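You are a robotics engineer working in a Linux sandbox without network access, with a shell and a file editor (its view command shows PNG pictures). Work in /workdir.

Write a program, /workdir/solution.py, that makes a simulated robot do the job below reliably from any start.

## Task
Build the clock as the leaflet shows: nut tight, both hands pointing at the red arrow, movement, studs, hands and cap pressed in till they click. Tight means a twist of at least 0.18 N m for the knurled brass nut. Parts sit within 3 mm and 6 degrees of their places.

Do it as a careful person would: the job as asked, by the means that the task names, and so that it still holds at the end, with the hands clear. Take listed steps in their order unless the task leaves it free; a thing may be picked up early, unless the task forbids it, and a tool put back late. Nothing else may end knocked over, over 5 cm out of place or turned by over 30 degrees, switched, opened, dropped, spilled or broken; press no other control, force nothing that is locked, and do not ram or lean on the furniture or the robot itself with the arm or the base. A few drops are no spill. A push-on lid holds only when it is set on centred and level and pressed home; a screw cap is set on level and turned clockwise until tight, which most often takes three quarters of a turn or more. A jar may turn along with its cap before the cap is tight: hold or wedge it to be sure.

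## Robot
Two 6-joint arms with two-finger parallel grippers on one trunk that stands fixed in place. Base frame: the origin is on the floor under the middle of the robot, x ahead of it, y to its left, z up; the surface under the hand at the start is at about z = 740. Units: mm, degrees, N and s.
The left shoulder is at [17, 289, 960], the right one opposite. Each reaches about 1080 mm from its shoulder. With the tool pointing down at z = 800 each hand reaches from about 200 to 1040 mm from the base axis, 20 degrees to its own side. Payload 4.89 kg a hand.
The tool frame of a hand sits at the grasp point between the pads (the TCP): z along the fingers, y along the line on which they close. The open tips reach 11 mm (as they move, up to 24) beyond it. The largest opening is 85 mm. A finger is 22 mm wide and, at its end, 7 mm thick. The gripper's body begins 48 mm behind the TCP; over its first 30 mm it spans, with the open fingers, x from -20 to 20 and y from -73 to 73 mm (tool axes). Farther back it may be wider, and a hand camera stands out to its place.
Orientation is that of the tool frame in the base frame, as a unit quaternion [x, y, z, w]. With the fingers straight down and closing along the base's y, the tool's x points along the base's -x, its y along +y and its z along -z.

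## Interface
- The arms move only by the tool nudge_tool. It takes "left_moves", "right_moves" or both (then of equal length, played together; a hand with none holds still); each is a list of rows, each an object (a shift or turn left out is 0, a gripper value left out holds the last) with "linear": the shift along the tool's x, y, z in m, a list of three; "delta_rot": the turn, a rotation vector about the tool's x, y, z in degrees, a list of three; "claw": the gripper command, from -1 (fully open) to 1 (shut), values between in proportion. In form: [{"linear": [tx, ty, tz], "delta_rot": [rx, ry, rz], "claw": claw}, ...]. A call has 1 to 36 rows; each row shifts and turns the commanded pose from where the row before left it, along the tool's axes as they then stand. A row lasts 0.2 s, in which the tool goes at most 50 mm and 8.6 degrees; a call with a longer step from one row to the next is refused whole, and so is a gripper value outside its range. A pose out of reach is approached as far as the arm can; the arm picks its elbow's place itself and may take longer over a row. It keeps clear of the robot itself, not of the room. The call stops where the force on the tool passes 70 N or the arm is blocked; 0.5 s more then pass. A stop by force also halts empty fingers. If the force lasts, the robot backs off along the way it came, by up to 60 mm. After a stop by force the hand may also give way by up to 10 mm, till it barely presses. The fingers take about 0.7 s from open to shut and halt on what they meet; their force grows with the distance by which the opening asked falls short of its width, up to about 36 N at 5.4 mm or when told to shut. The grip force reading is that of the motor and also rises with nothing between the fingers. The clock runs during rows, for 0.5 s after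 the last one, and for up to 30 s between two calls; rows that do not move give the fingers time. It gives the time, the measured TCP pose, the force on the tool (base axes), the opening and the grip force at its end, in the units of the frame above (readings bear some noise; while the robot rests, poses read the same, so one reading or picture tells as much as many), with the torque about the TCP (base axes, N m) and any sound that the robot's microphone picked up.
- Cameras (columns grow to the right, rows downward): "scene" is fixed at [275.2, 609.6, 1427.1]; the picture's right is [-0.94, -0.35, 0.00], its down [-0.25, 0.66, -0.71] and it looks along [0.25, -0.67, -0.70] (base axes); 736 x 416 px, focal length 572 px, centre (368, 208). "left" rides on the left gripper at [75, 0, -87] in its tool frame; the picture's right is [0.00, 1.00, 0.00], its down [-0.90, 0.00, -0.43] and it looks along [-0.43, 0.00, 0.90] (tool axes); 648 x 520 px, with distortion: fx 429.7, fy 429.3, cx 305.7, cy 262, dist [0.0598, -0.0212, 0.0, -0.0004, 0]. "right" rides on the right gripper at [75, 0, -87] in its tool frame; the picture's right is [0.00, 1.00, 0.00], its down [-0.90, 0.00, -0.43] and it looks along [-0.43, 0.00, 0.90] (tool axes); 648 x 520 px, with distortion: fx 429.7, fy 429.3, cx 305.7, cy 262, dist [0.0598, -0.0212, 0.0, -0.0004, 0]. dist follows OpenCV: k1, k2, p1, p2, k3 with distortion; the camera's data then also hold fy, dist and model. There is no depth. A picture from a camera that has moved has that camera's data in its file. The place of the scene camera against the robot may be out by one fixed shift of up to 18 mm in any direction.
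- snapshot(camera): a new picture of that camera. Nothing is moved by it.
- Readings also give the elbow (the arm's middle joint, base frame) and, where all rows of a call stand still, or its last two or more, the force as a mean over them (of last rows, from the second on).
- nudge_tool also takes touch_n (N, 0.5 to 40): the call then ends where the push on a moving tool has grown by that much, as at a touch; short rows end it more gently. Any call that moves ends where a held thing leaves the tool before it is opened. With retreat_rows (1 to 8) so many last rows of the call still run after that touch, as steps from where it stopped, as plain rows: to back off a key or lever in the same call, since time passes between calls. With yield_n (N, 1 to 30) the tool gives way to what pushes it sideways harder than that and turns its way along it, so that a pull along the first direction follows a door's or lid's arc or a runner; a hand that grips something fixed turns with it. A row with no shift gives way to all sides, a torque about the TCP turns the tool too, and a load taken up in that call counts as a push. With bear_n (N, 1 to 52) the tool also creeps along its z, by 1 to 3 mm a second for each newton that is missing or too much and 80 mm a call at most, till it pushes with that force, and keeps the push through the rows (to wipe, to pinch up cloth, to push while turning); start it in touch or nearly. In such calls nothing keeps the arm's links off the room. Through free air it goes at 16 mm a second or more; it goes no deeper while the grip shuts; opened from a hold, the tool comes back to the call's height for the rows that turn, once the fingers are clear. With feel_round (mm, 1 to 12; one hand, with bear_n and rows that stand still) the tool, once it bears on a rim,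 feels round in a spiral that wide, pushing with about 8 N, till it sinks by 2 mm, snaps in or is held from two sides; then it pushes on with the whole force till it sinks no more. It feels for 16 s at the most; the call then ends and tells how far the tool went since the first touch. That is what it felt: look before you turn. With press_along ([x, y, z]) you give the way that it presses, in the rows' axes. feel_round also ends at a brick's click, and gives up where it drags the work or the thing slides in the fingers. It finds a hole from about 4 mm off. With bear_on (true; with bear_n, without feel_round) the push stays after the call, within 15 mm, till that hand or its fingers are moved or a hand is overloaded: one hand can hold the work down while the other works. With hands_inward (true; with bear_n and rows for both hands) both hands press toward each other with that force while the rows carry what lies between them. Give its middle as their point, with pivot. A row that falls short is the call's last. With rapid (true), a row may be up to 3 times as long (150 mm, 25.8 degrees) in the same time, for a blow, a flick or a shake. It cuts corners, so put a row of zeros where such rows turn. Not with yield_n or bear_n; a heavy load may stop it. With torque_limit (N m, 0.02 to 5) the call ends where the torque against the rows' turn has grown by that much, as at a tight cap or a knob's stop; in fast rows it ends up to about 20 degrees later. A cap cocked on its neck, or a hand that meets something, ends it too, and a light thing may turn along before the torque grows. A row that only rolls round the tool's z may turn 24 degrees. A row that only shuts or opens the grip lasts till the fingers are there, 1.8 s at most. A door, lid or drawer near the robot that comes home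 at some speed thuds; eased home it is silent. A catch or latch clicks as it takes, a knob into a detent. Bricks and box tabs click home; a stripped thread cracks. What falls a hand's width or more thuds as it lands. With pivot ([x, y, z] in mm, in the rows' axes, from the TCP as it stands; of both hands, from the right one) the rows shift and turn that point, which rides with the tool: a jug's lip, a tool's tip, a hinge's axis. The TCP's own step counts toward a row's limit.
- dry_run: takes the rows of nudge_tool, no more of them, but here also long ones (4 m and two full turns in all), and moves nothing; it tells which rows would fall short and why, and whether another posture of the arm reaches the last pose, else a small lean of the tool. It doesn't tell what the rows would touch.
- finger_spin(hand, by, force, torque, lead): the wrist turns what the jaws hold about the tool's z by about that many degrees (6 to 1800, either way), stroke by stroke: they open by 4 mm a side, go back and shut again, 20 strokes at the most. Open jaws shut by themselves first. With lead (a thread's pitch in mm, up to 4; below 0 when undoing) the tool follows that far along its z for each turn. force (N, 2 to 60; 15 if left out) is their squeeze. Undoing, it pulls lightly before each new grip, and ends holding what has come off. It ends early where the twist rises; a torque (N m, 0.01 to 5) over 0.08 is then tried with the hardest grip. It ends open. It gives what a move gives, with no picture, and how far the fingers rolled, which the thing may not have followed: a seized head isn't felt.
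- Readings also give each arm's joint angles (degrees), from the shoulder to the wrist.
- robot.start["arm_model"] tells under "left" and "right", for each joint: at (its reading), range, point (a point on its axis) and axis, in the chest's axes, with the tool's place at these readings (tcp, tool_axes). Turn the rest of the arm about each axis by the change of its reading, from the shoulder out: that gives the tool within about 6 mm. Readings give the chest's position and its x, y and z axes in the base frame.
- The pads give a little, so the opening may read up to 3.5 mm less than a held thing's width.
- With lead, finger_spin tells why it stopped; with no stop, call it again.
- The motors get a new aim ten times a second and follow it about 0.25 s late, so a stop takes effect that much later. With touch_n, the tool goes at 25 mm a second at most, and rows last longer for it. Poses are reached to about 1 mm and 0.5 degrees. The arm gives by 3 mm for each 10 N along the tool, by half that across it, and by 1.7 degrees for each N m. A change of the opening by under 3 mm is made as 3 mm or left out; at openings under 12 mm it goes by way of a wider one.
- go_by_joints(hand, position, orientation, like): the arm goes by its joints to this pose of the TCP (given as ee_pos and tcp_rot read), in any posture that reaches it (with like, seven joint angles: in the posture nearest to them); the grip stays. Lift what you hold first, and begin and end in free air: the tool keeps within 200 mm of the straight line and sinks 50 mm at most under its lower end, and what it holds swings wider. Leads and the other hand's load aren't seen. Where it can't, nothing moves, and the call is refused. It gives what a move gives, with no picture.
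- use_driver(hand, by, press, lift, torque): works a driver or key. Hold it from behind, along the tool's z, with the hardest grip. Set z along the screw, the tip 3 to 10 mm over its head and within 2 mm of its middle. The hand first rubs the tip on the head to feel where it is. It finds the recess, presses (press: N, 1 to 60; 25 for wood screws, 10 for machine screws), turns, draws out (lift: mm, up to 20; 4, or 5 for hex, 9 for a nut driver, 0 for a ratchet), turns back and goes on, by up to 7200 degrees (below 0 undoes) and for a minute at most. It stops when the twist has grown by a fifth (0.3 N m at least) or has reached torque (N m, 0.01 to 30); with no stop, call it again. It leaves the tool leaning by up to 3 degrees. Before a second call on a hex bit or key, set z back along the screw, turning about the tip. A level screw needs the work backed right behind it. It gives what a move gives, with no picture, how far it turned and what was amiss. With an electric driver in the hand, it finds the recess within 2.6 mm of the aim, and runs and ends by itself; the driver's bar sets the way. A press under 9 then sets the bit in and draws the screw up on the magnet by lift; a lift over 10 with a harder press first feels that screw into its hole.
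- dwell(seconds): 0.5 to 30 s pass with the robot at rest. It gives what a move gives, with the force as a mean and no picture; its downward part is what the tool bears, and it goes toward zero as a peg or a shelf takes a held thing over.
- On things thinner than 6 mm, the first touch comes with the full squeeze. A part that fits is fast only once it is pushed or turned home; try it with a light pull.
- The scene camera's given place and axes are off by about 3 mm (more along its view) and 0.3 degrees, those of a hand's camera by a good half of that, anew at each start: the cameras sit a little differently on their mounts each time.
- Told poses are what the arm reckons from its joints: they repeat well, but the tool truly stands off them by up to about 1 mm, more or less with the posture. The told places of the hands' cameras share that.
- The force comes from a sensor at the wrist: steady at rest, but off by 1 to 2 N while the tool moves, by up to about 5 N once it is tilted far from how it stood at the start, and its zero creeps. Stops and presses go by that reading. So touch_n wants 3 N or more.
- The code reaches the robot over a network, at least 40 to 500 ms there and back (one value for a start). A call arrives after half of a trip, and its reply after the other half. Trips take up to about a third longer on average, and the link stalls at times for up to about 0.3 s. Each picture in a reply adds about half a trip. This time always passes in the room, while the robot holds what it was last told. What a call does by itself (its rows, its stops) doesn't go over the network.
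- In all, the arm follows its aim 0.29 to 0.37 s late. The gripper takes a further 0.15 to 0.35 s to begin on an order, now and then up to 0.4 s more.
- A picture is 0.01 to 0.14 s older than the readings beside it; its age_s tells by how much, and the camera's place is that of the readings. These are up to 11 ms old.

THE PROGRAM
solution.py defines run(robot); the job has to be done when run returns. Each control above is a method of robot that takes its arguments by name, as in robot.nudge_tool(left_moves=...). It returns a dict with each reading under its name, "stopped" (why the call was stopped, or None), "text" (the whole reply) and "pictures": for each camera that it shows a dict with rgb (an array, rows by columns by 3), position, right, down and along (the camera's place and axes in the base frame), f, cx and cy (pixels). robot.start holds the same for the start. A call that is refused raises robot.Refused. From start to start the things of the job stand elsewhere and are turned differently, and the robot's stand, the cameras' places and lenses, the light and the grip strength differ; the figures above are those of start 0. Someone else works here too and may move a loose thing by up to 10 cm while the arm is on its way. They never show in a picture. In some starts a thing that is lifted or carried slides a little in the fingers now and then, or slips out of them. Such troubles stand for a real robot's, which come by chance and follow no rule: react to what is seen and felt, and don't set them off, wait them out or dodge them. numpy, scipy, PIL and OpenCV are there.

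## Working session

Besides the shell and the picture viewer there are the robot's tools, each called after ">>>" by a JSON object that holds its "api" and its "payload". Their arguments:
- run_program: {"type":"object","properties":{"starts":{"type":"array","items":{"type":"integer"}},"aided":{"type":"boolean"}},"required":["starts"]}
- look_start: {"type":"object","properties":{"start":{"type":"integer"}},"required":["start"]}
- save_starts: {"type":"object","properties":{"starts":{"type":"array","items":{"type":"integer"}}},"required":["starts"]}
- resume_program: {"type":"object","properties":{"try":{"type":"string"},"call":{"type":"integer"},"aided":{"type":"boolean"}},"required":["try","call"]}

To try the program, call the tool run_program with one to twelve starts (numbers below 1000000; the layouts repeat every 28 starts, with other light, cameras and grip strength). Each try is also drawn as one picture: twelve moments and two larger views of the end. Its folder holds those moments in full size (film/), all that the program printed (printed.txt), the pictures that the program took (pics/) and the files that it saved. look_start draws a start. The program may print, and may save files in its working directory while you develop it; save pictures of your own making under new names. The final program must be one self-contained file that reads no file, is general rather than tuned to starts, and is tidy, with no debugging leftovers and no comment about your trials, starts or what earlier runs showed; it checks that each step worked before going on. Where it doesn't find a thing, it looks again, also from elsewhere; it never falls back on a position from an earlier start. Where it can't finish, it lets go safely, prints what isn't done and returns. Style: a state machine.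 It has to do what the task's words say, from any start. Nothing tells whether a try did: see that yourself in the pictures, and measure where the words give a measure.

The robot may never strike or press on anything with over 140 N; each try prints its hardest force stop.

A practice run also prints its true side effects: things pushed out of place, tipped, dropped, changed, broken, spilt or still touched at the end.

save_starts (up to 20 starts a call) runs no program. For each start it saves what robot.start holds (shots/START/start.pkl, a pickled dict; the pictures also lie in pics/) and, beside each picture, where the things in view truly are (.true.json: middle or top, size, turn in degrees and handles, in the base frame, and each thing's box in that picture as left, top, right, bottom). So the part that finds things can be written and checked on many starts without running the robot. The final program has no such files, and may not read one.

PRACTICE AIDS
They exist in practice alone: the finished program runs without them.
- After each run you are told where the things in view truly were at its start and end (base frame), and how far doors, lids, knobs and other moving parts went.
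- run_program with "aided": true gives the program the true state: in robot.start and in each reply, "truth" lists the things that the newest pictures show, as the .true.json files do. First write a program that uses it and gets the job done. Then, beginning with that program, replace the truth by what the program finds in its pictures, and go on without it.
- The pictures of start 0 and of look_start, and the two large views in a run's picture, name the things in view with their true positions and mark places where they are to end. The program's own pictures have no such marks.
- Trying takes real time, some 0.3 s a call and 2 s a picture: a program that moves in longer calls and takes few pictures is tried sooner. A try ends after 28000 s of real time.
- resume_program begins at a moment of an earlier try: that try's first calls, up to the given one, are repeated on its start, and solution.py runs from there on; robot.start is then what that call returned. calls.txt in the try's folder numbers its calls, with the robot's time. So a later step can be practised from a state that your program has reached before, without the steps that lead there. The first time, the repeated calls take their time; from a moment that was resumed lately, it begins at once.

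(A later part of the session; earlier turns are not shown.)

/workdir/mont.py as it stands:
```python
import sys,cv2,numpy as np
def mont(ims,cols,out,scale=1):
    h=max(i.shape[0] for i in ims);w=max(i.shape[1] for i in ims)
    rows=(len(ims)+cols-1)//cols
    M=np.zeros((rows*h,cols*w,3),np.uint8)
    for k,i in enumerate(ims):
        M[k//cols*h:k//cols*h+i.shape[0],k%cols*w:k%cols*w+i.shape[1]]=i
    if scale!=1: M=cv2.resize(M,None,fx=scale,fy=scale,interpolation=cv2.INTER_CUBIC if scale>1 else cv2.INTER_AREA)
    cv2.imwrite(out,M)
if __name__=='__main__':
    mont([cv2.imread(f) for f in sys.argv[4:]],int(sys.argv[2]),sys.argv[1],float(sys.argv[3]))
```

```bash
cd /workdir; cat > base.py <<'E'
import numpy as np, cv2, json, time
from scipy.spatial.transform import Rotation as Rot
DOWN=np.diag([-1.,1,-1])
CAMP=np.array([75.,0,-87])
def Rz(a): return Rot.from_euler('z',a,degrees=True).as_matrix()
def Ry(a): return Rot.from_euler('y',a,degrees=True).as_matrix()
def Rx(a): return Rot.from_euler('x',a,degrees=True).as_matrix()
class Bot:
    def __init__(s,robot):
        s.r=robot; s.last=dict(robot.start); s.n=0
    def take(s,o):
        s.last.update(o); return o
    def pose(s,h):
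        return np.array(s.last[h+'_ee_pos'],float),Rot.from_quat(s.last[h+'_tcp_rot']).as_matrix()
    def rows(s,p0,R0,p,R,step=45,turn=8):
        rv=Rot.from_matrix(R0.T@R).as_rotvec(degrees=True)
        n=max(1,int(np.ceil(np.linalg.norm(p-p0)/step)),int(np.ceil(np.linalg.norm(rv)/turn)))
        out=[]
        for i in range(n):
            Ri=R0@Rot.from_rotvec(rv*i/n,degrees=True).as_matrix()
            out.append({'linear':list(Ri.T@(p-p0)/n/1000),'delta_rot':list(rv/n)})
        return out
    def move(s,h,p,R=None,claw=None,step=45,still=0,**kw):
        p0,R0=s.pose(h); R=R0 if R is None else R
        rows=s.rows(p0,R0,np.array(p,float),R,step)+[{} for _ in range(still)]
        if claw is not None: rows[0]['claw']=claw
        while rows:
            o=s.take(s.r.nudge_tool(**{h+'_moves':rows[:36]},**kw)); rows=rows[36:]
        return o
    def snap(s,h,name):
        o=s.take(s.r.snapshot(camera=h)); p=o['pictures'][h]
        cv2.imwrite(name+'.png',p['rgb'][:,:,::-1])
        d={k:(np.array(v).tolist()) for k,v in p.items() if k!='rgb'}
        if h!='scene':
            d['tcp']=s.last[h+'_ee_pos']; d['rot']=s.last[h+'_tcp_rot']; d['gap']=s.last[h+'_finger_gap']
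        json.dump(d,open(name+'.json','w'))
        return p
    def look(s,h,target,dist,R,uv=(0,-0.15)):
        along=np.array([-0.431,0,0.902]);right=np.array([0,1.,0]);down=np.array([-0.902,0,-0.431])
        d=along+uv[0]*right+uv[1]*down; d/=np.linalg.norm(d)
        cam=np.array(target,float)-dist*(R@d)
        return s.move(h,cam-R@CAMP,R)
E
cat > e1.py <<'E'
def run(robot):
    b=Bot(robot)
    t=time.time()
    o=b.move('left',[560,100,1060],Ry(-25)@DOWN)
    print(o['text'],list(o['pictures']),o.keys(),time.time()-t)
    b.snap('left','a0'); print(time.time()-t)
    R=Ry(-25)@DOWN
    k=1
    for (x,z) in [(840,790),(900,870),(950,940)]:
        for y in [120,20,-80,-180]:
            o=b.look('left',[x,y,z],240,R)
            print(o['left_ee_pos'],o['stopped'])
            b.snap('left',f'a{k}');k+=1
    print(time.time()-t)
E
cat base.py e1.py > solution.py
```

```text
(no output)
```

>>> {"api": "run_program", "payload": {"starts": [0]}}

```text
start 0: the program ran to its end; ended at 35 s after 26 calls; force stops 0; side effects: none; picture: runs/004_start0/film.png
truly, at the start (base frame, mm): marbled clock dial middle [656.0, -22.0, 748.0], turned 179.0 degrees; yellow centre cover middle [690.0, 269.0, 745.0], turned 112.0 degrees; steel washer middle [709.0, -291.0, 758.0], turned -80.0 degrees; small orange stud middle [473.0, 234.0, 748.0], turned -94.0 degrees; large teal stud middle [454.0, 76.0, 750.0], turned -92.0 degrees; small orange stud middle [496.0, 138.0, 748.0], turned 57.0 degrees; small orange stud middle [558.0, 288.0, 748.0], turned 142.0 degrees; small orange stud middle [625.0, 186.0, 748.0], turned 29.0 degrees; large teal stud middle [583.0, 138.0, 760.0], turned -90.0 degrees; small orange stud middle [436.0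, -141.0, 750.0], turned 143.0 degrees; small orange stud middle [541.0, -220.0, 760.0], turned -90.0 degrees; large teal stud middle [488.0, -285.0, 750.0], turned 53.0 degrees; large teal stud middle [583.0, -178.0, 760.0], turned -90.0 degrees; small orange stud middle [583.0, -220.0, 760.0], turned -90.0 degrees; small orange stud middle [616.0, -259.0, 748.0], turned -166.0 degrees; clock movement middle [723.0, 139.0, 758.0], turned -15.0 degrees
truly, at the end (base frame, mm): marbled clock dial middle [656.0, -22.0, 748.0], turned 179.0 degrees; yellow centre cover middle [690.0, 269.0, 745.0], turned 112.0 degrees; steel washer middle [709.0, -291.0, 758.0], turned -80.0 degrees; small orange stud middle [473.0, 234.0, 748.0], turned -94.0 degrees; large teal stud middle [454.0, 76.0, 750.0], turned -92.0 degrees; small orange stud middle [496.0, 138.0, 748.0], turned 57.0 degrees; small orange stud middle [558.0, 288.0, 748.0], turned 142.0 degrees; small orange stud middle [625.0, 186.0, 748.0], turned 29.0 degrees; large teal stud middle [583.0, 138.0, 760.0], turned -90.0 degrees; small orange stud middle [436.0, -141.0, 750.0], turned 143.0 degrees; small orange stud middle [541.0, -220.0, 760.0], turned -90.0 degrees; large teal stud middle [583.0, -178.0, 760.0], turned -90.0 degrees; small orange stud middle [583.0, -220.0, 760.0], turned -90.0 degrees; small orange stud middle [616.0, -259.0, 748.0], turned -166.0 degrees; clock movement middle [723.0, 139.0, 758.0], turned -15.0 degrees; short hour hand middle [683.0, -192.0, 759.0], turned -80.0 degrees
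time_s: 1.9
left_ee_pos: [559.5, 99.9, 1059.9]
left_tcp_rot: [0.0, 0.976, 0.001, 0.216]
left_wrist_force: [1.7, -0.2, -0.3]
left_torque: [0.04, 0.19, 0.0]
left_finger_gap: 85.3
left_grasp_force: 0.1
left_joint angles: [23.6, 4.8, 0.0, 106.6, 134.4, 99.8, 21.6]
left_elbow: [89.9, 399.2, 1382.9]
right_ee_pos: [616.8, -357.7, 991.7]
right_tcp_rot: [0.0, 1.0, 0.0, 0.0]
right_wrist_force: [0.0, -0.2, 0.6]
right_torque: [0.03, -0.01, -0.01]
right_finger_gap: 85.3
right_grasp_force: 0.0
right_joint angles: [-7.5, 10.8, 0.0, 100.7, 111.5, 90.0, -7.5]
right_elbow: [139.8, -423.1, 1376.7]
left joints allow a turn about the tool's z of: [190.0, -150.0]
chest position: [0.1, -0.0, 960.0]
chest axes: [[1.0, 0.0, 0.0], [0.0, 1.0, 0.0], [0.0, 0.0, 1.0]] [] dict_keys(['stopped', 'text', 'time_s', 'left_ee_pos', 'left_tcp_rot', 'left_wrist_force', 'left_torque', 'left_finger_gap', 'left_grasp_force', 'left_joint angles', 'left_elbow', 'right_ee_pos', 'right_tcp_rot', 'right_wrist_force', 'right_torque', 'right_finger_gap', 'right_grasp_force', 'right_joint angles', 'right_elbow', "left joints allow a turn about the tool's z of", 'chest position', 'chest axes', 'pictures']) 1.0459294319152832
2.0281269550323486
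[784.1, 119.8, 920.8] None
[784.5, 19.7, 921.7] None
[783.3, -80.2, 921.6] None
[784.6, -179.5, 921.1] None
[843.5, 119.7, 1000.8] None
[844.5, 20.3, 1000.7] None
[844.1, -80.1, 1001.3] None
[843.4, -153.0, 1001.4] None
[895.2, 120.6, 1071.1] None
[893.8, 20.1, 1071.2] None
[893.1, -45.9, 1070.5] None
[892.0, -49.5, 1070.8] None
25.970247268676758
```

```bash
cd /workdir; ls -R runs/004_start0 | head -80; cat runs/004_start0/calls.txt | head; python3 - <<'E'
import cv2
from mont import mont
import glob
d='runs/004_start0/'
f=[glob.glob(d+f'**/a{k}.png',recursive=True)[0] for k in [0,1,2,3,4,5,6,7,8]]
mont([cv2.imread(x)[::-1,::-1] for x in f],3,'v/a.png')
E
```

```text
runs/004_start0:
a0.json
a0.png
a1.json
a1.png
a10.json
a10.png
a11.json
a11.png
a12.json
a12.png
a2.json
a2.png
a3.json
a3.png
a4.json
a4.png
a5.json
a5.png
a6.json
a6.png
a7.json
a7.png
a8.json
a8.png
a9.json
a9.png
calls.txt
film
film.png
pics
printed.txt
solution.py

runs/004_start0/film:
00_0s.png
01_5s.png
02_5s.png
03_12s.png
04_12s.png
05_18s.png
06_18s.png
07_23s.png
08_23s.png
09_29s.png
10_29s.png
11_35s.png

runs/004_start0/pics:
000_left.json
000_left.png
000_right.json
000_right.png
000_scene.json
000_scene.png
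002_left.json
002_left.png
004_left.json
004_left.png
007_left.json
007_left.png
009_left.json
009_left.png
012_left.json
012_left.png
014_left.json
014_left.png
017_left.json
017_left.png
019_left.json
019_left.png
021_left.json
021_left.png
024_left.json
024_left.png
027_left.json
027_left.png
029_left.json
029_left.png
031_left.json
1 1.9 s nudge_tool
2 2.3 s snapshot
3 4.8 s nudge_tool
4 5.3 s snapshot
5 7.2 s nudge_tool
6 7.6 s snapshot
7 9.7 s nudge_tool
8 10.1 s snapshot
9 12.0 s nudge_tool
10 12.6 s snapshot
```

View /workdir/v/a.png

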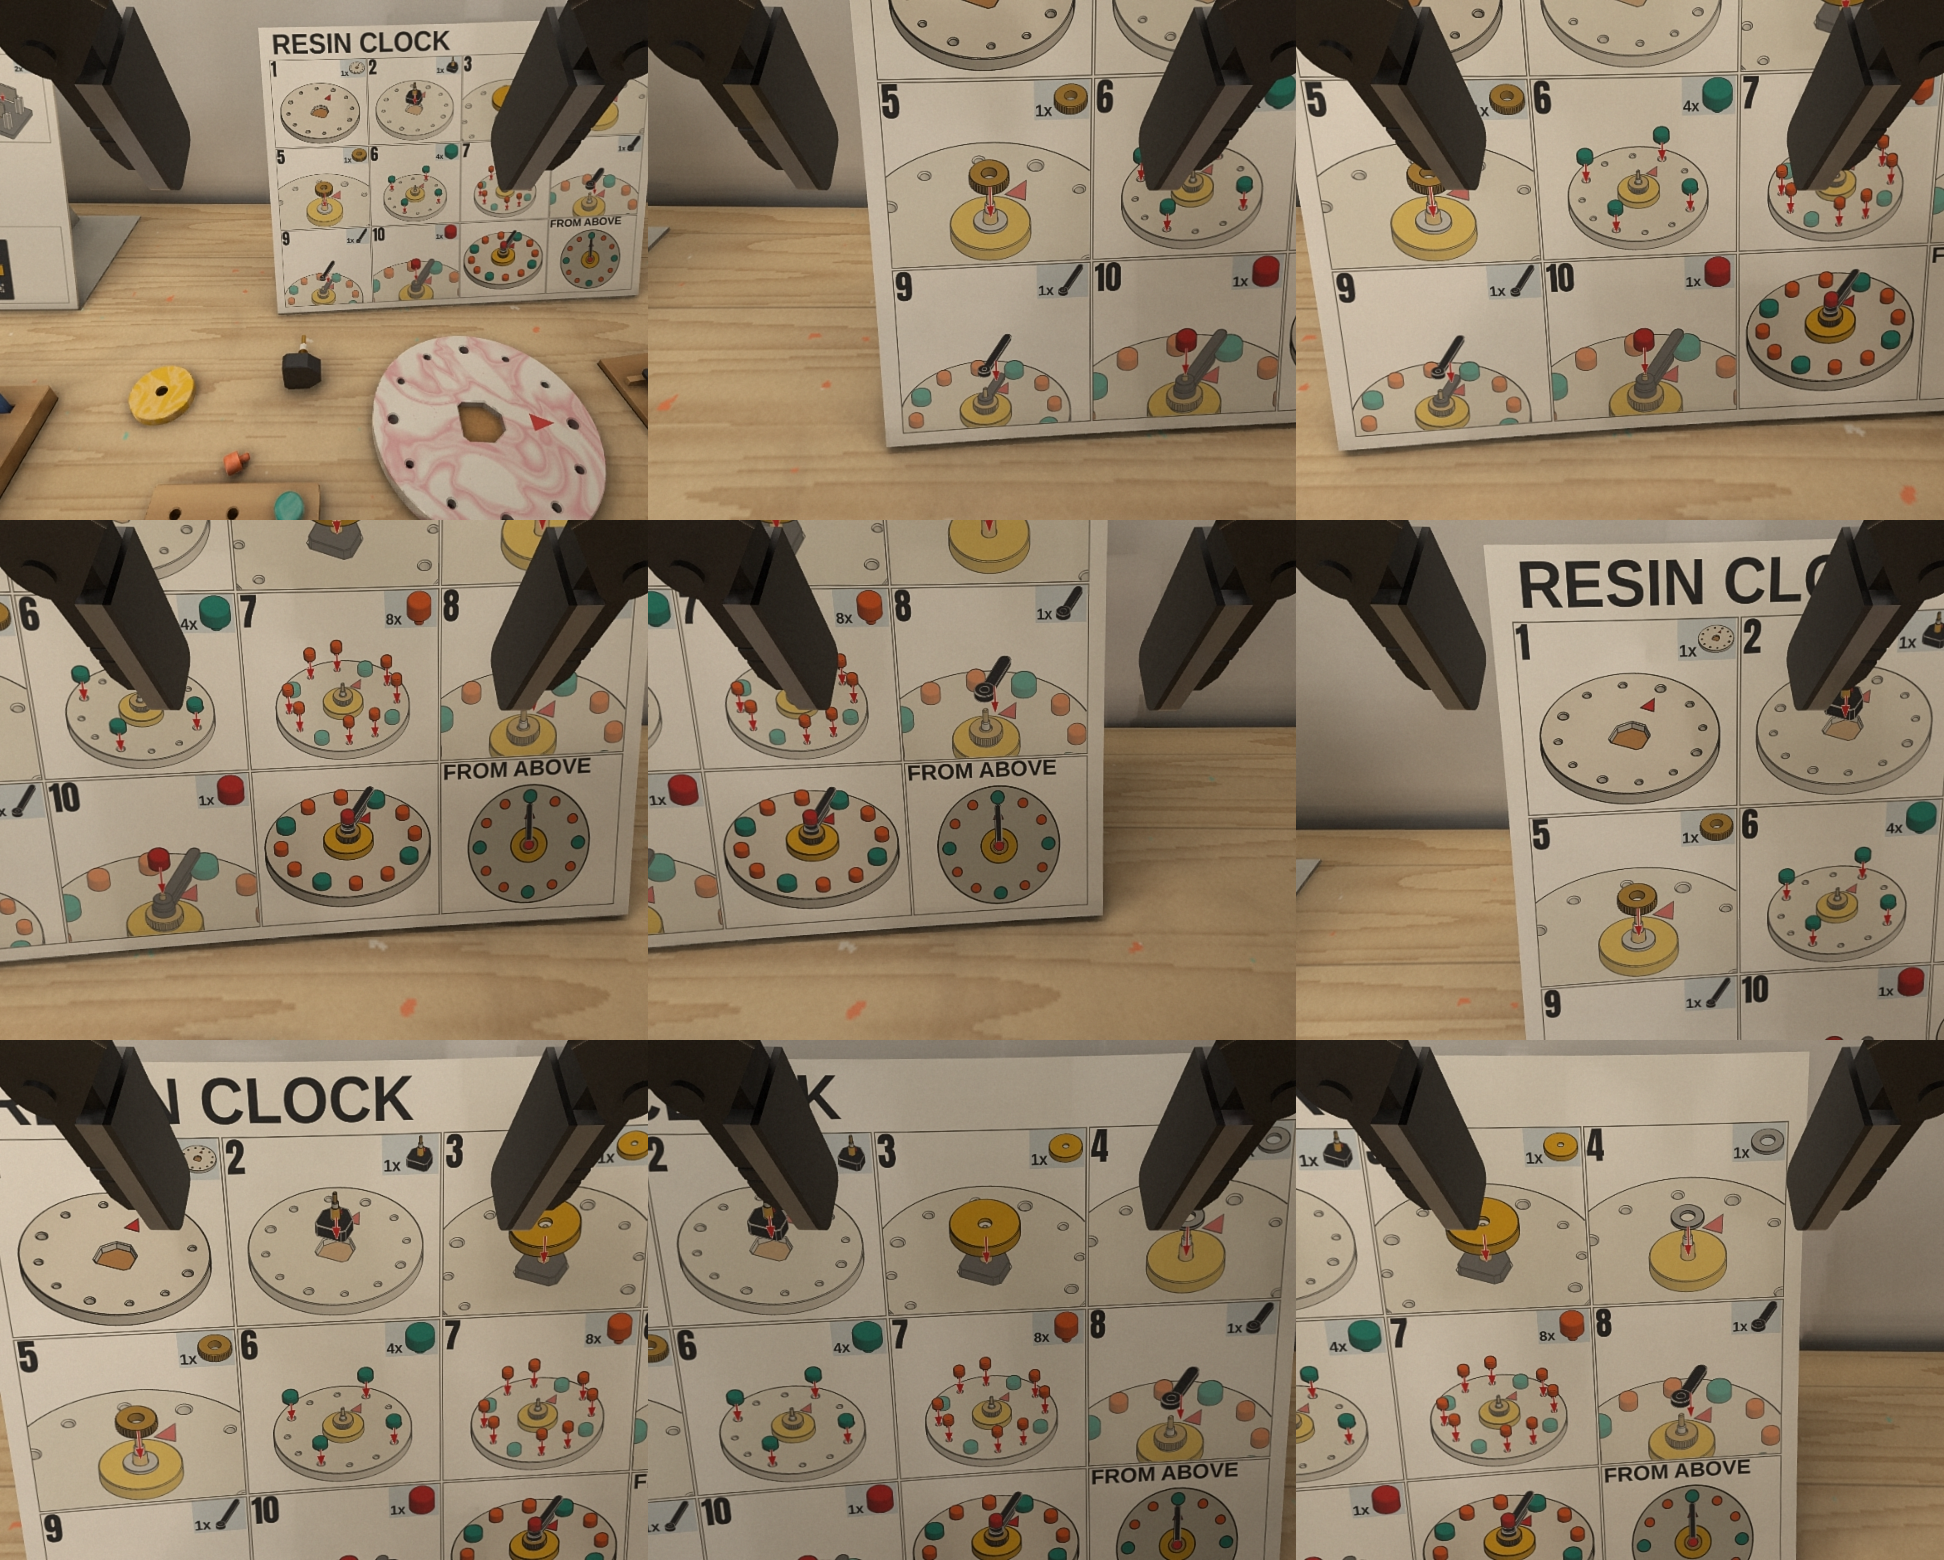

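```bash
cd /workdir; cat > e1.py <<'E'
def run(robot):
    b=Bot(robot)
    seen={}
    def shot(h,name,tg,dist,yaw=0,tilt=0,uv=(0,-0.1)):
        R=Rz(yaw)@Ry(tilt)@DOWN
        o=b.look(h,tg,dist,R,uv)
        b.snap(h,name)
        print(name,o[h+'_ee_pos'],o['stopped'])
        for t in b.last.get('truth',[]) if isinstance(b.last.get('truth'),list) else []:
            if 'stud' not in t['name'] and t['name'] not in seen: seen[t['name']]=1; print(t)
    print(robot.start.get('truth'))
    shot('left','dial0',[656,-22,756],260,0,15)
    shot('left','dial1',[656,-22,756],150,0,15)
    shot('left','dial2',[656,-22,756],150,0,-20)
    shot('left','mov0',[723,139,758],170,0,15)
    shot('left','mov1',[723,139,758],165,0,-20)
    shot('left','mov2',[723,139,758],165,-90,-20)
    shot('left','mov3',[723,139,758],165,-140,-20)
    shot('left','cov',[690,269,745],165,0,-10)
    shot('left','st0',[496,138,748],150,0,15)
    shot('left','st1',[473,234,748],150,0,0)
    shot('left','st2',[454,76,748],150,0,-20)
    shot('left','rack',[560,180,760],170,0,0)
    b.move('left',[500,350,1000],DOWN)
    shot('right','r0',[560,-300,750],400,0,15)
    shot('right','h0',[700,-230,760],170,0,15)
    shot('right','h1',[700,-230,760],160,0,-20)
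    shot('right','h2',[700,-230,760],170,70,-20)
    shot('right','w0',[709,-310,755],150,0,-20)
    shot('right','w1',[709,-310,755],150,0,15)
    shot('right','s3',[436,-141,750],150,0,-20)
E
cat base.py e1.py > solution.py
```

```text
(no output)
```

>>> {"api": "run_program", "payload": {"starts": [0], "aided": true}}

```text
start 0: the program ran to its end; ended at 60 s after 39 calls; force stops 0; side effects: none; picture: runs/005_start0/film.png
truly, at the start (base frame, mm): marbled clock dial middle [656.0, -22.0, 748.0], turned 179.0 degrees; yellow centre cover middle [690.0, 269.0, 745.0], turned 112.0 degrees; steel washer middle [709.0, -291.0, 758.0], turned -80.0 degrees; small orange stud middle [473.0, 234.0, 748.0], turned -94.0 degrees; large teal stud middle [454.0, 76.0, 750.0], turned -92.0 degrees; small orange stud middle [496.0, 138.0, 748.0], turned 57.0 degrees; small orange stud middle [558.0, 288.0, 748.0], turned 142.0 degrees; small orange stud middle [625.0, 186.0, 748.0], turned 29.0 degrees; large teal stud middle [583.0, 138.0, 760.0], turned -90.0 degrees; small orange stud middle [436.0, -141.0, 750.0], turned 143.0 degrees; small orange stud middle [541.0, -220.0, 760.0], turned -90.0 degrees; large teal stud middle [488.0, -285.0, 750.0], turned 53.0 degrees; large teal stud middle [583.0, -178.0, 760.0], turned -90.0 degrees; small orange stud middle [583.0, -220.0, 760.0], turned -90.0 degrees; small orange stud middle [616.0, -259.0, 748.0], turned -166.0 degrees; clock movement middle [723.0, 139.0, 758.0], turned -15.0 degrees
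truly, at the end (base frame, mm): marbled clock dial middle [656.0, -22.0, 748.0], turned 179.0 degrees; yellow centre cover middle [690.0, 269.0, 745.0], turned 112.0 degrees; steel washer middle [709.0, -291.0, 758.0], turned -80.0 degrees; small orange stud middle [473.0, 234.0, 748.0], turned -94.0 degrees; small orange stud middle [496.0, 138.0, 748.0], turned 57.0 degrees; small orange stud middle [558.0, 288.0, 748.0], turned 142.0 degrees; small orange stud middle [625.0, 186.0, 748.0], turned 29.0 degrees; large teal stud middle [583.0, 138.0, 760.0], turned -90.0 degrees; small orange stud middle [436.0, -141.0, 750.0], turned 143.0 degrees; small orange stud middle [541.0, -220.0, 760.0], turned -90.0 degrees; large teal stud middle [488.0, -285.0, 750.0], turned 53.0 degrees; large teal stud middle [583.0, -178.0, 760.0], turned -90.0 degrees; small orange stud middle [583.0, -220.0, 760.0], turned -90.0 degrees; small orange stud middle [616.0, -259.0, 748.0], turned -166.0 degrees; clock movement middle [723.0, 139.0, 758.0], turned -15.0 degrees; short hour hand middle [683.0, -192.0, 759.0], turned -80.0 degrees
': 'small orange stud', 'centre': [625.0, 186.0, 748.0], 'size': [16.0, 16.0, 20.0], 'yaw': 29.0, 'tilt': 92, 'foot_top_z': [737.0, 759.0]}, {'name': 'large teal stud', 'centre': [583.0, 138.0, 760.0], 'size': [21.0, 21.0, 20.0], 'yaw': -90.0, 'tilt': 0, 'foot_top_z': [750.0, 770.0]}, {'name': 'small orange stud', 'centre': [436.0, -141.0, 750.0], 'size': [16.0, 16.0, 20.0], 'yaw': 143.0, 'tilt': 180, 'foot_top_z': [740.0, 760.0]}, {'name': 'small orange stud', 'centre': [541.0, -220.0, 760.0], 'size': [16.0, 16.0, 20.0], 'yaw': -90.0, 'tilt': 0, 'foot_top_z': [750.0, 770.0]}, {'name': 'large teal stud', 'centre': [488.0, -285.0, 750.0], 'size':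 [21.0, 21.0, 20.0], 'yaw': 53.0, 'tilt': 0, 'foot_top_z': [740.0, 760.0]}, {'name': 'large teal stud', 'centre': [583.0, -178.0, 760.0], 'size': [21.0, 21.0, 20.0], 'yaw': -90.0, 'tilt': 0, 'foot_top_z': [750.0, 770.0]}, {'name': 'small orange stud', 'centre': [583.0, -220.0, 760.0], 'size': [16.0, 16.0, 20.0], 'yaw': -90.0, 'tilt': 0, 'foot_top_z': [750.0, 770.0]}, {'name': 'small orange stud', 'centre': [616.0, -259.0, 748.0], 'size': [16.0, 16.0, 20.0], 'yaw': -166.0, 'tilt': 92, 'foot_top_z': [736.0, 759.0]}, {'name': 'clock movement', 'centre': [723.0, 139.0, 758.0], 'size': [36.0, 36.0, 52.0], 'yaw': -15.0, 'tilt': 90, 'foot_top_z': [740.0, 776.0]}]
dial0 [683.9, -22.8, 911.9] None
{'name': 'marbled clock dial', 'centre': [656.0, -22.0, 748.0], 'size': [190.0, 190.0, 16.0], 'yaw': 179.0, 'tilt': 0, 'foot_top_z': [740.0, 756.0]}
{'name': 'yellow centre cover', 'centre': [690.0, 269.0, 745.0], 'size': [57.0, 57.0, 10.0], 'yaw': 112.0, 'tilt': 0, 'foot_top_z': [740.0, 750.0]}
{'name': 'steel washer', 'centre': [709.0, -291.0, 758.0], 'size': [24.0, 24.0, 3.0], 'yaw': -80.0, 'tilt': 0, 'foot_top_z': [757.0, 760.0]}
{'name': 'clock movement', 'centre': [723.0, 139.0, 758.0], 'size': [36.0, 36.0, 52.0], 'yaw': -15.0, 'tilt': 90, 'foot_top_z': [740.0, 776.0]}
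dial1 [693.6, -21.7, 801.5] None
dial2 [660.4, -22.4, 815.1] None
mov0 [757.5, 140.0, 824.1] None
mov1 [718.3, 138.5, 829.7] None
mov2 [722.6, 144.6, 827.9] None
mov3 [727.4, 142.5, 828.4] None
cov [696.3, 268.8, 815.5] None
st0 [533.5, 137.7, 794.0] None
st1 [496.8, 234.2, 801.4] None
st2 [458.0, 75.7, 807.2] None
rack [578.0, 180.1, 833.0] None
r0 [576.4, -300.6, 1045.3] None
h0 [735.8, -229.3, 825.7] None
h1 [698.0, -230.2, 826.8] None
h2 [696.5, -238.5, 834.5] None
w0 [713.6, -309.6, 814.2] None
w1 [745.7, -309.5, 800.9] None
s3 [440.1, -141.0, 809.3] None
```

```bash
cd /workdir; d=runs/005_start0; python3 mont.py v/a.png 3 1 $d/{dial0,dial1,dial2,mov0,mov1,mov2,mov3,cov,rack}.png;  python3 mont.py v/b.png 3 1 $d/{r0,h0,h1,h2,w0,w1,s3,st0,st2}.png
```

```text
(no output)
```

View /workdir/v/a.png

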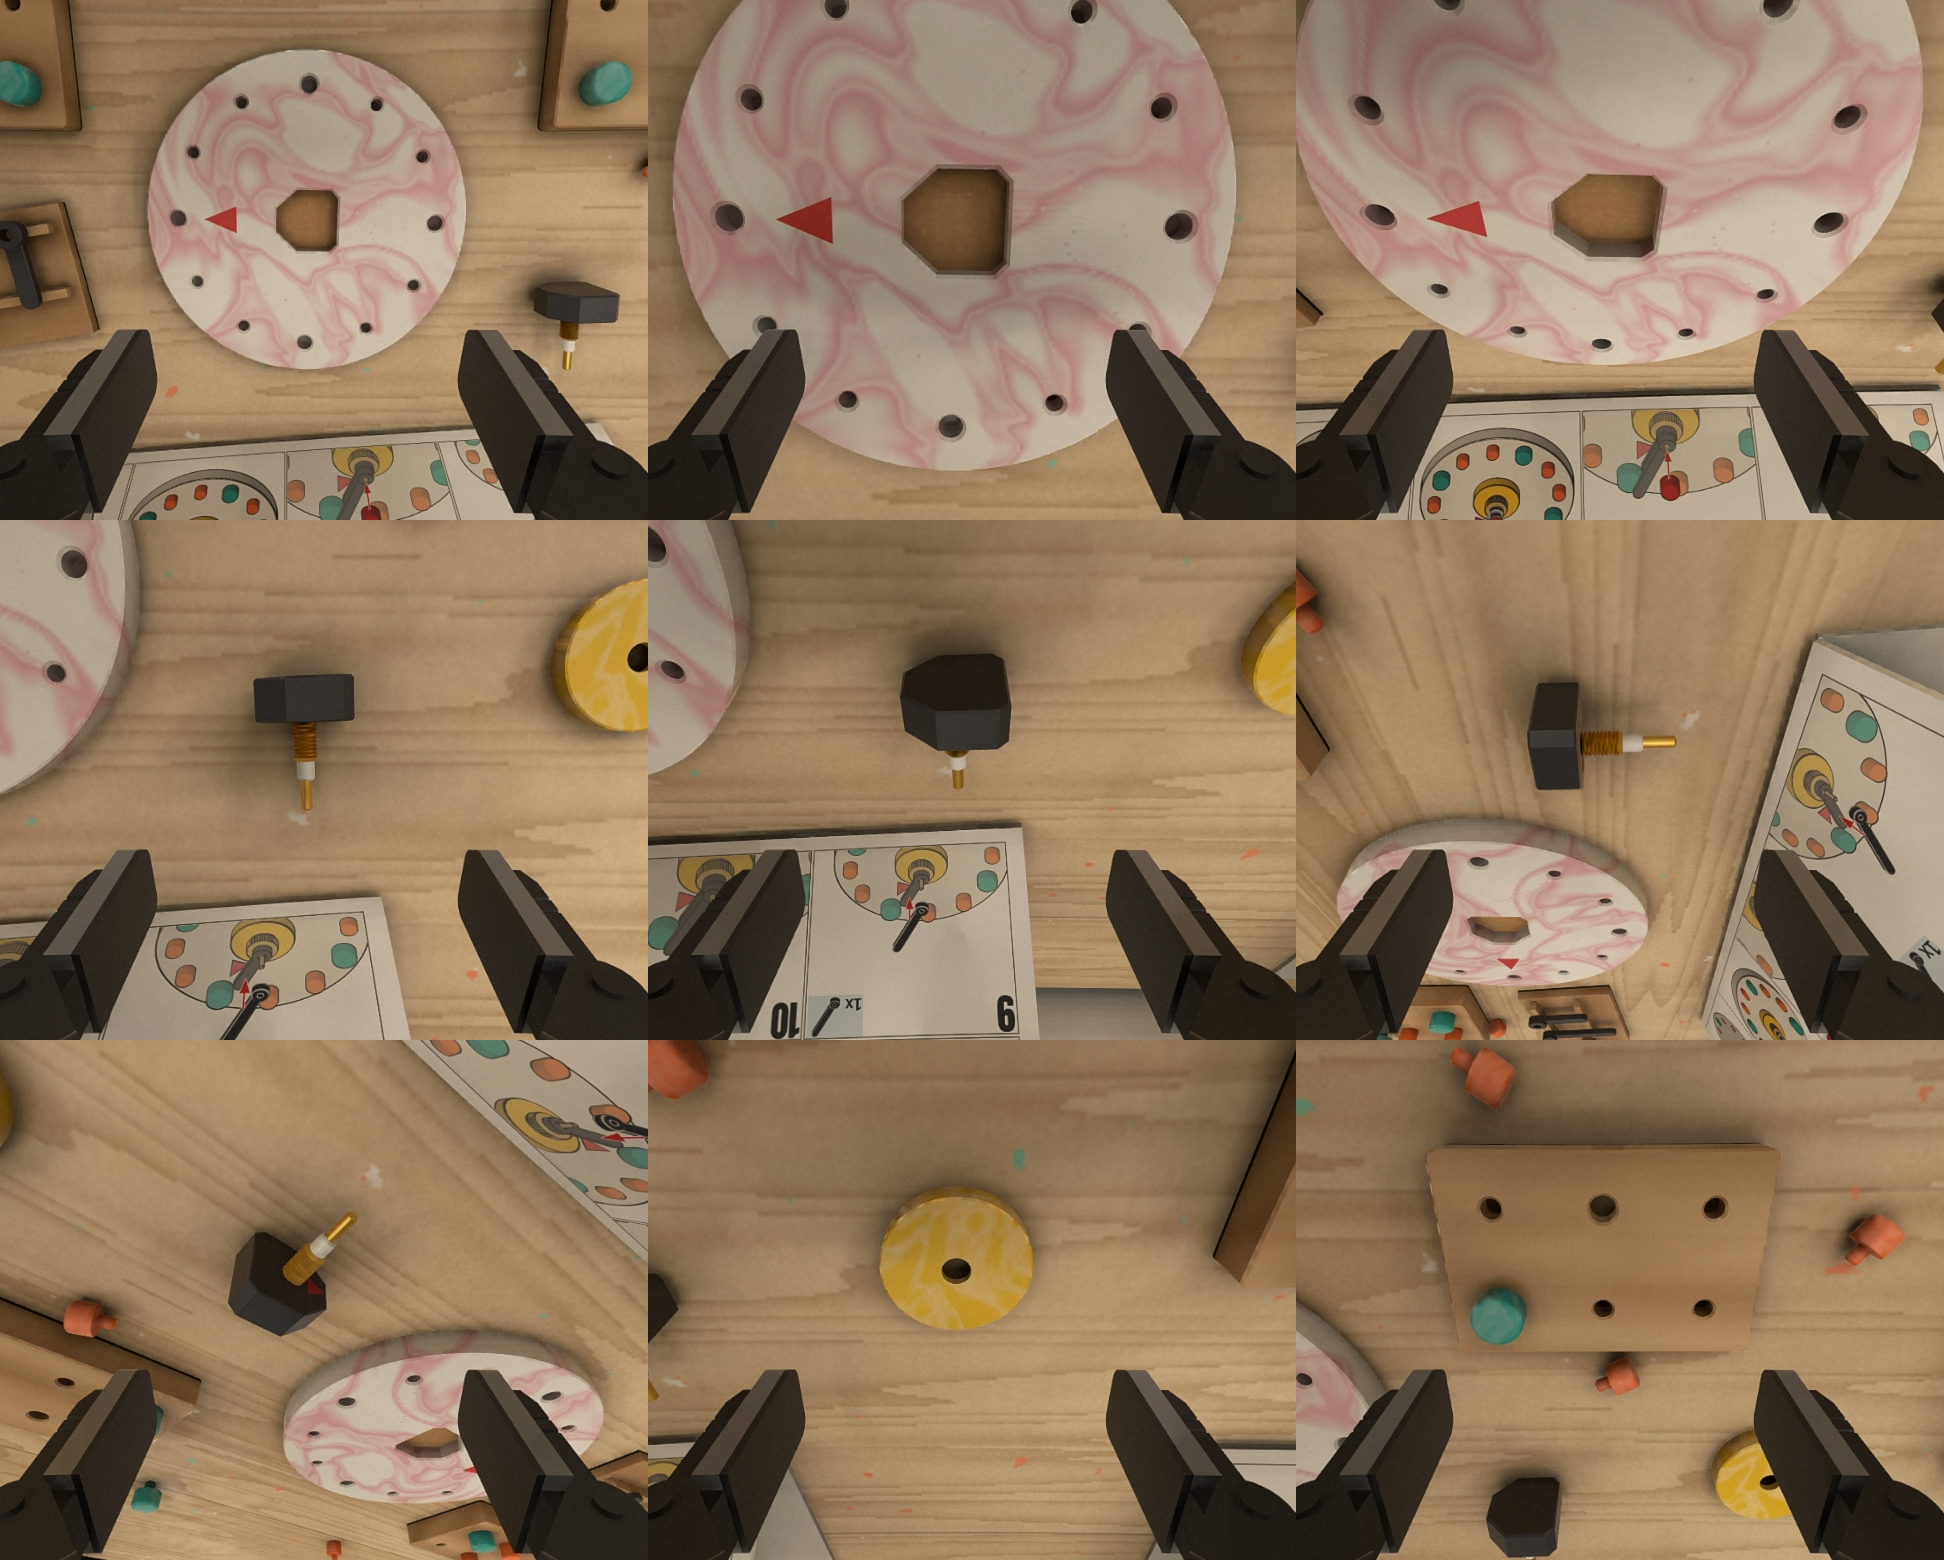

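View /workdir/v/b.png

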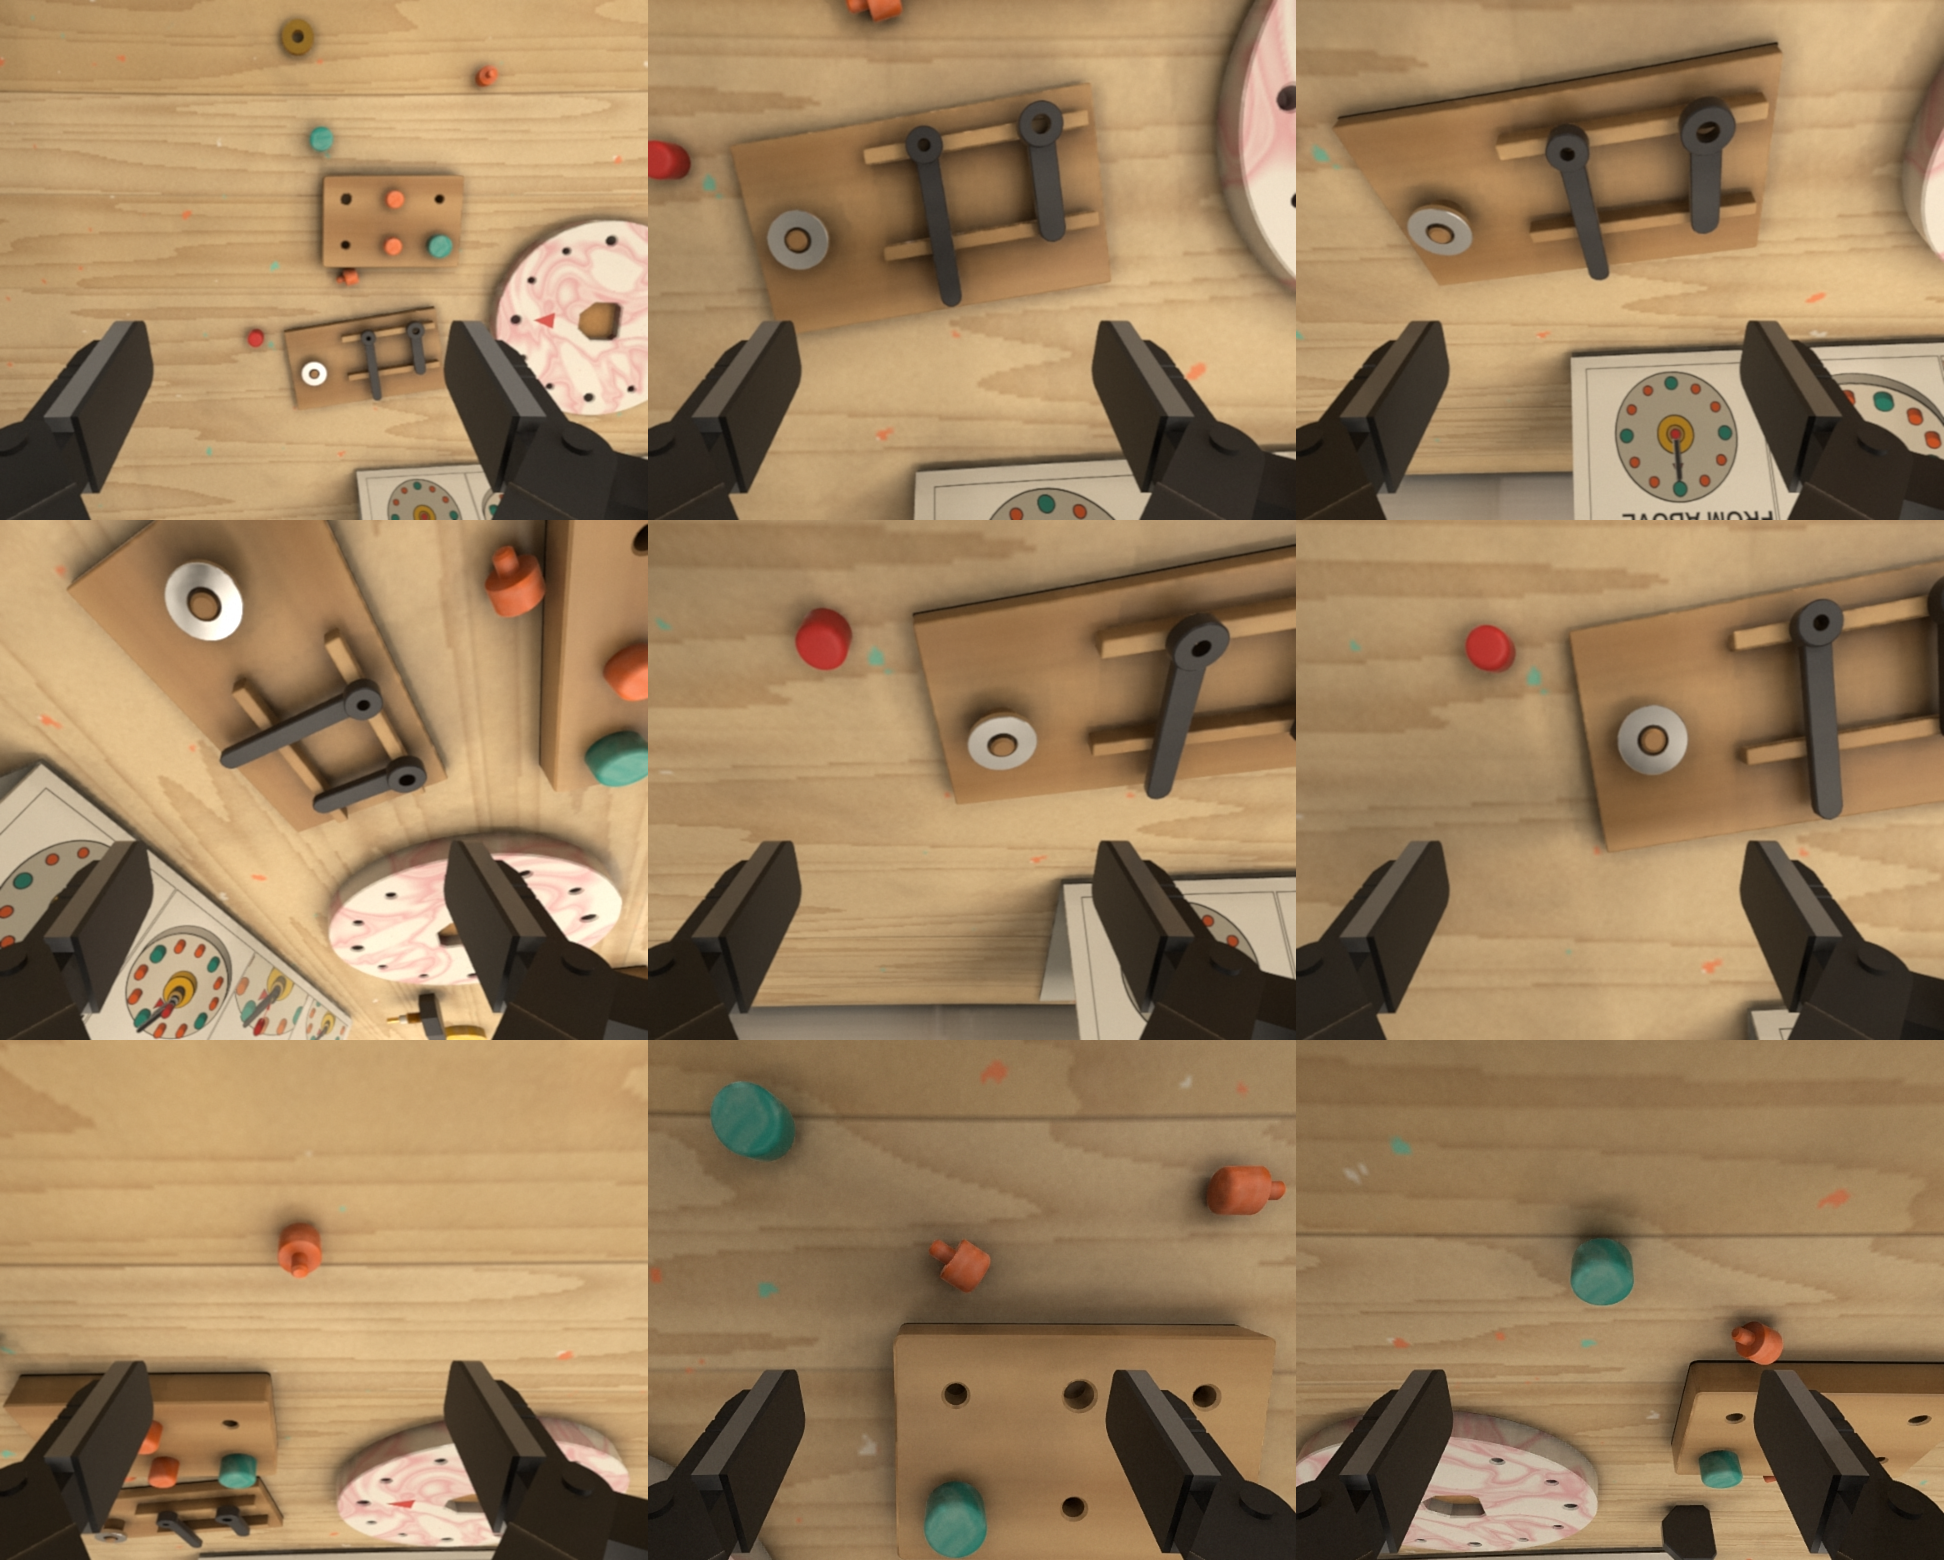

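```bash
cd /workdir; cat >> base.py <<'E'
    def both(s,pl,Rl,pr,Rr,**kw):
        a=s.pose('left');b=s.pose('right')
        n=max(len(s.rows(*a,np.array(pl,float),Rl)),len(s.rows(*b,np.array(pr,float),Rr)))
        def rows(p0,R0,p,R):
            rv=Rot.from_matrix(R0.T@R).as_rotvec(degrees=True)
            return [{'linear':list((R0@Rot.from_rotvec(rv*i/n,degrees=True).as_matrix()).T@(np.array(p,float)-p0)/n/1000),'delta_rot':list(rv/n)} for i in range(n)]
        return s.take(s.r.nudge_tool(left_moves=rows(*a,pl,Rl),right_moves=rows(*b,pr,Rr),**kw))
E
cat > e1.py <<'E'
def run(robot):
    b=Bot(robot); t=time.time()
    def P(c,yaw,tilt):
        R=Rz(yaw)@Ry(tilt)@DOWN
        return np.array(c,float)-R@CAMP,R
    for k,(l,r) in enumerate([(P([430,240,1140],0,12),P([430,-240,1140],0,12)),(P([680,260,1140],0,12),P([680,-260,1140],0,12))]):
        o=b.both(*l,*r)
        b.snap('left',f'L{k}');b.snap('right',f'R{k}')
    b.both(*P([560,420,1140],0,12),*P([560,0,1140],0,12))
    b.snap('right','R2');b.snap('left','L2')
    print(t,time.time())
E
cat base.py e1.py > solution.py
```

```text
(no output)
```

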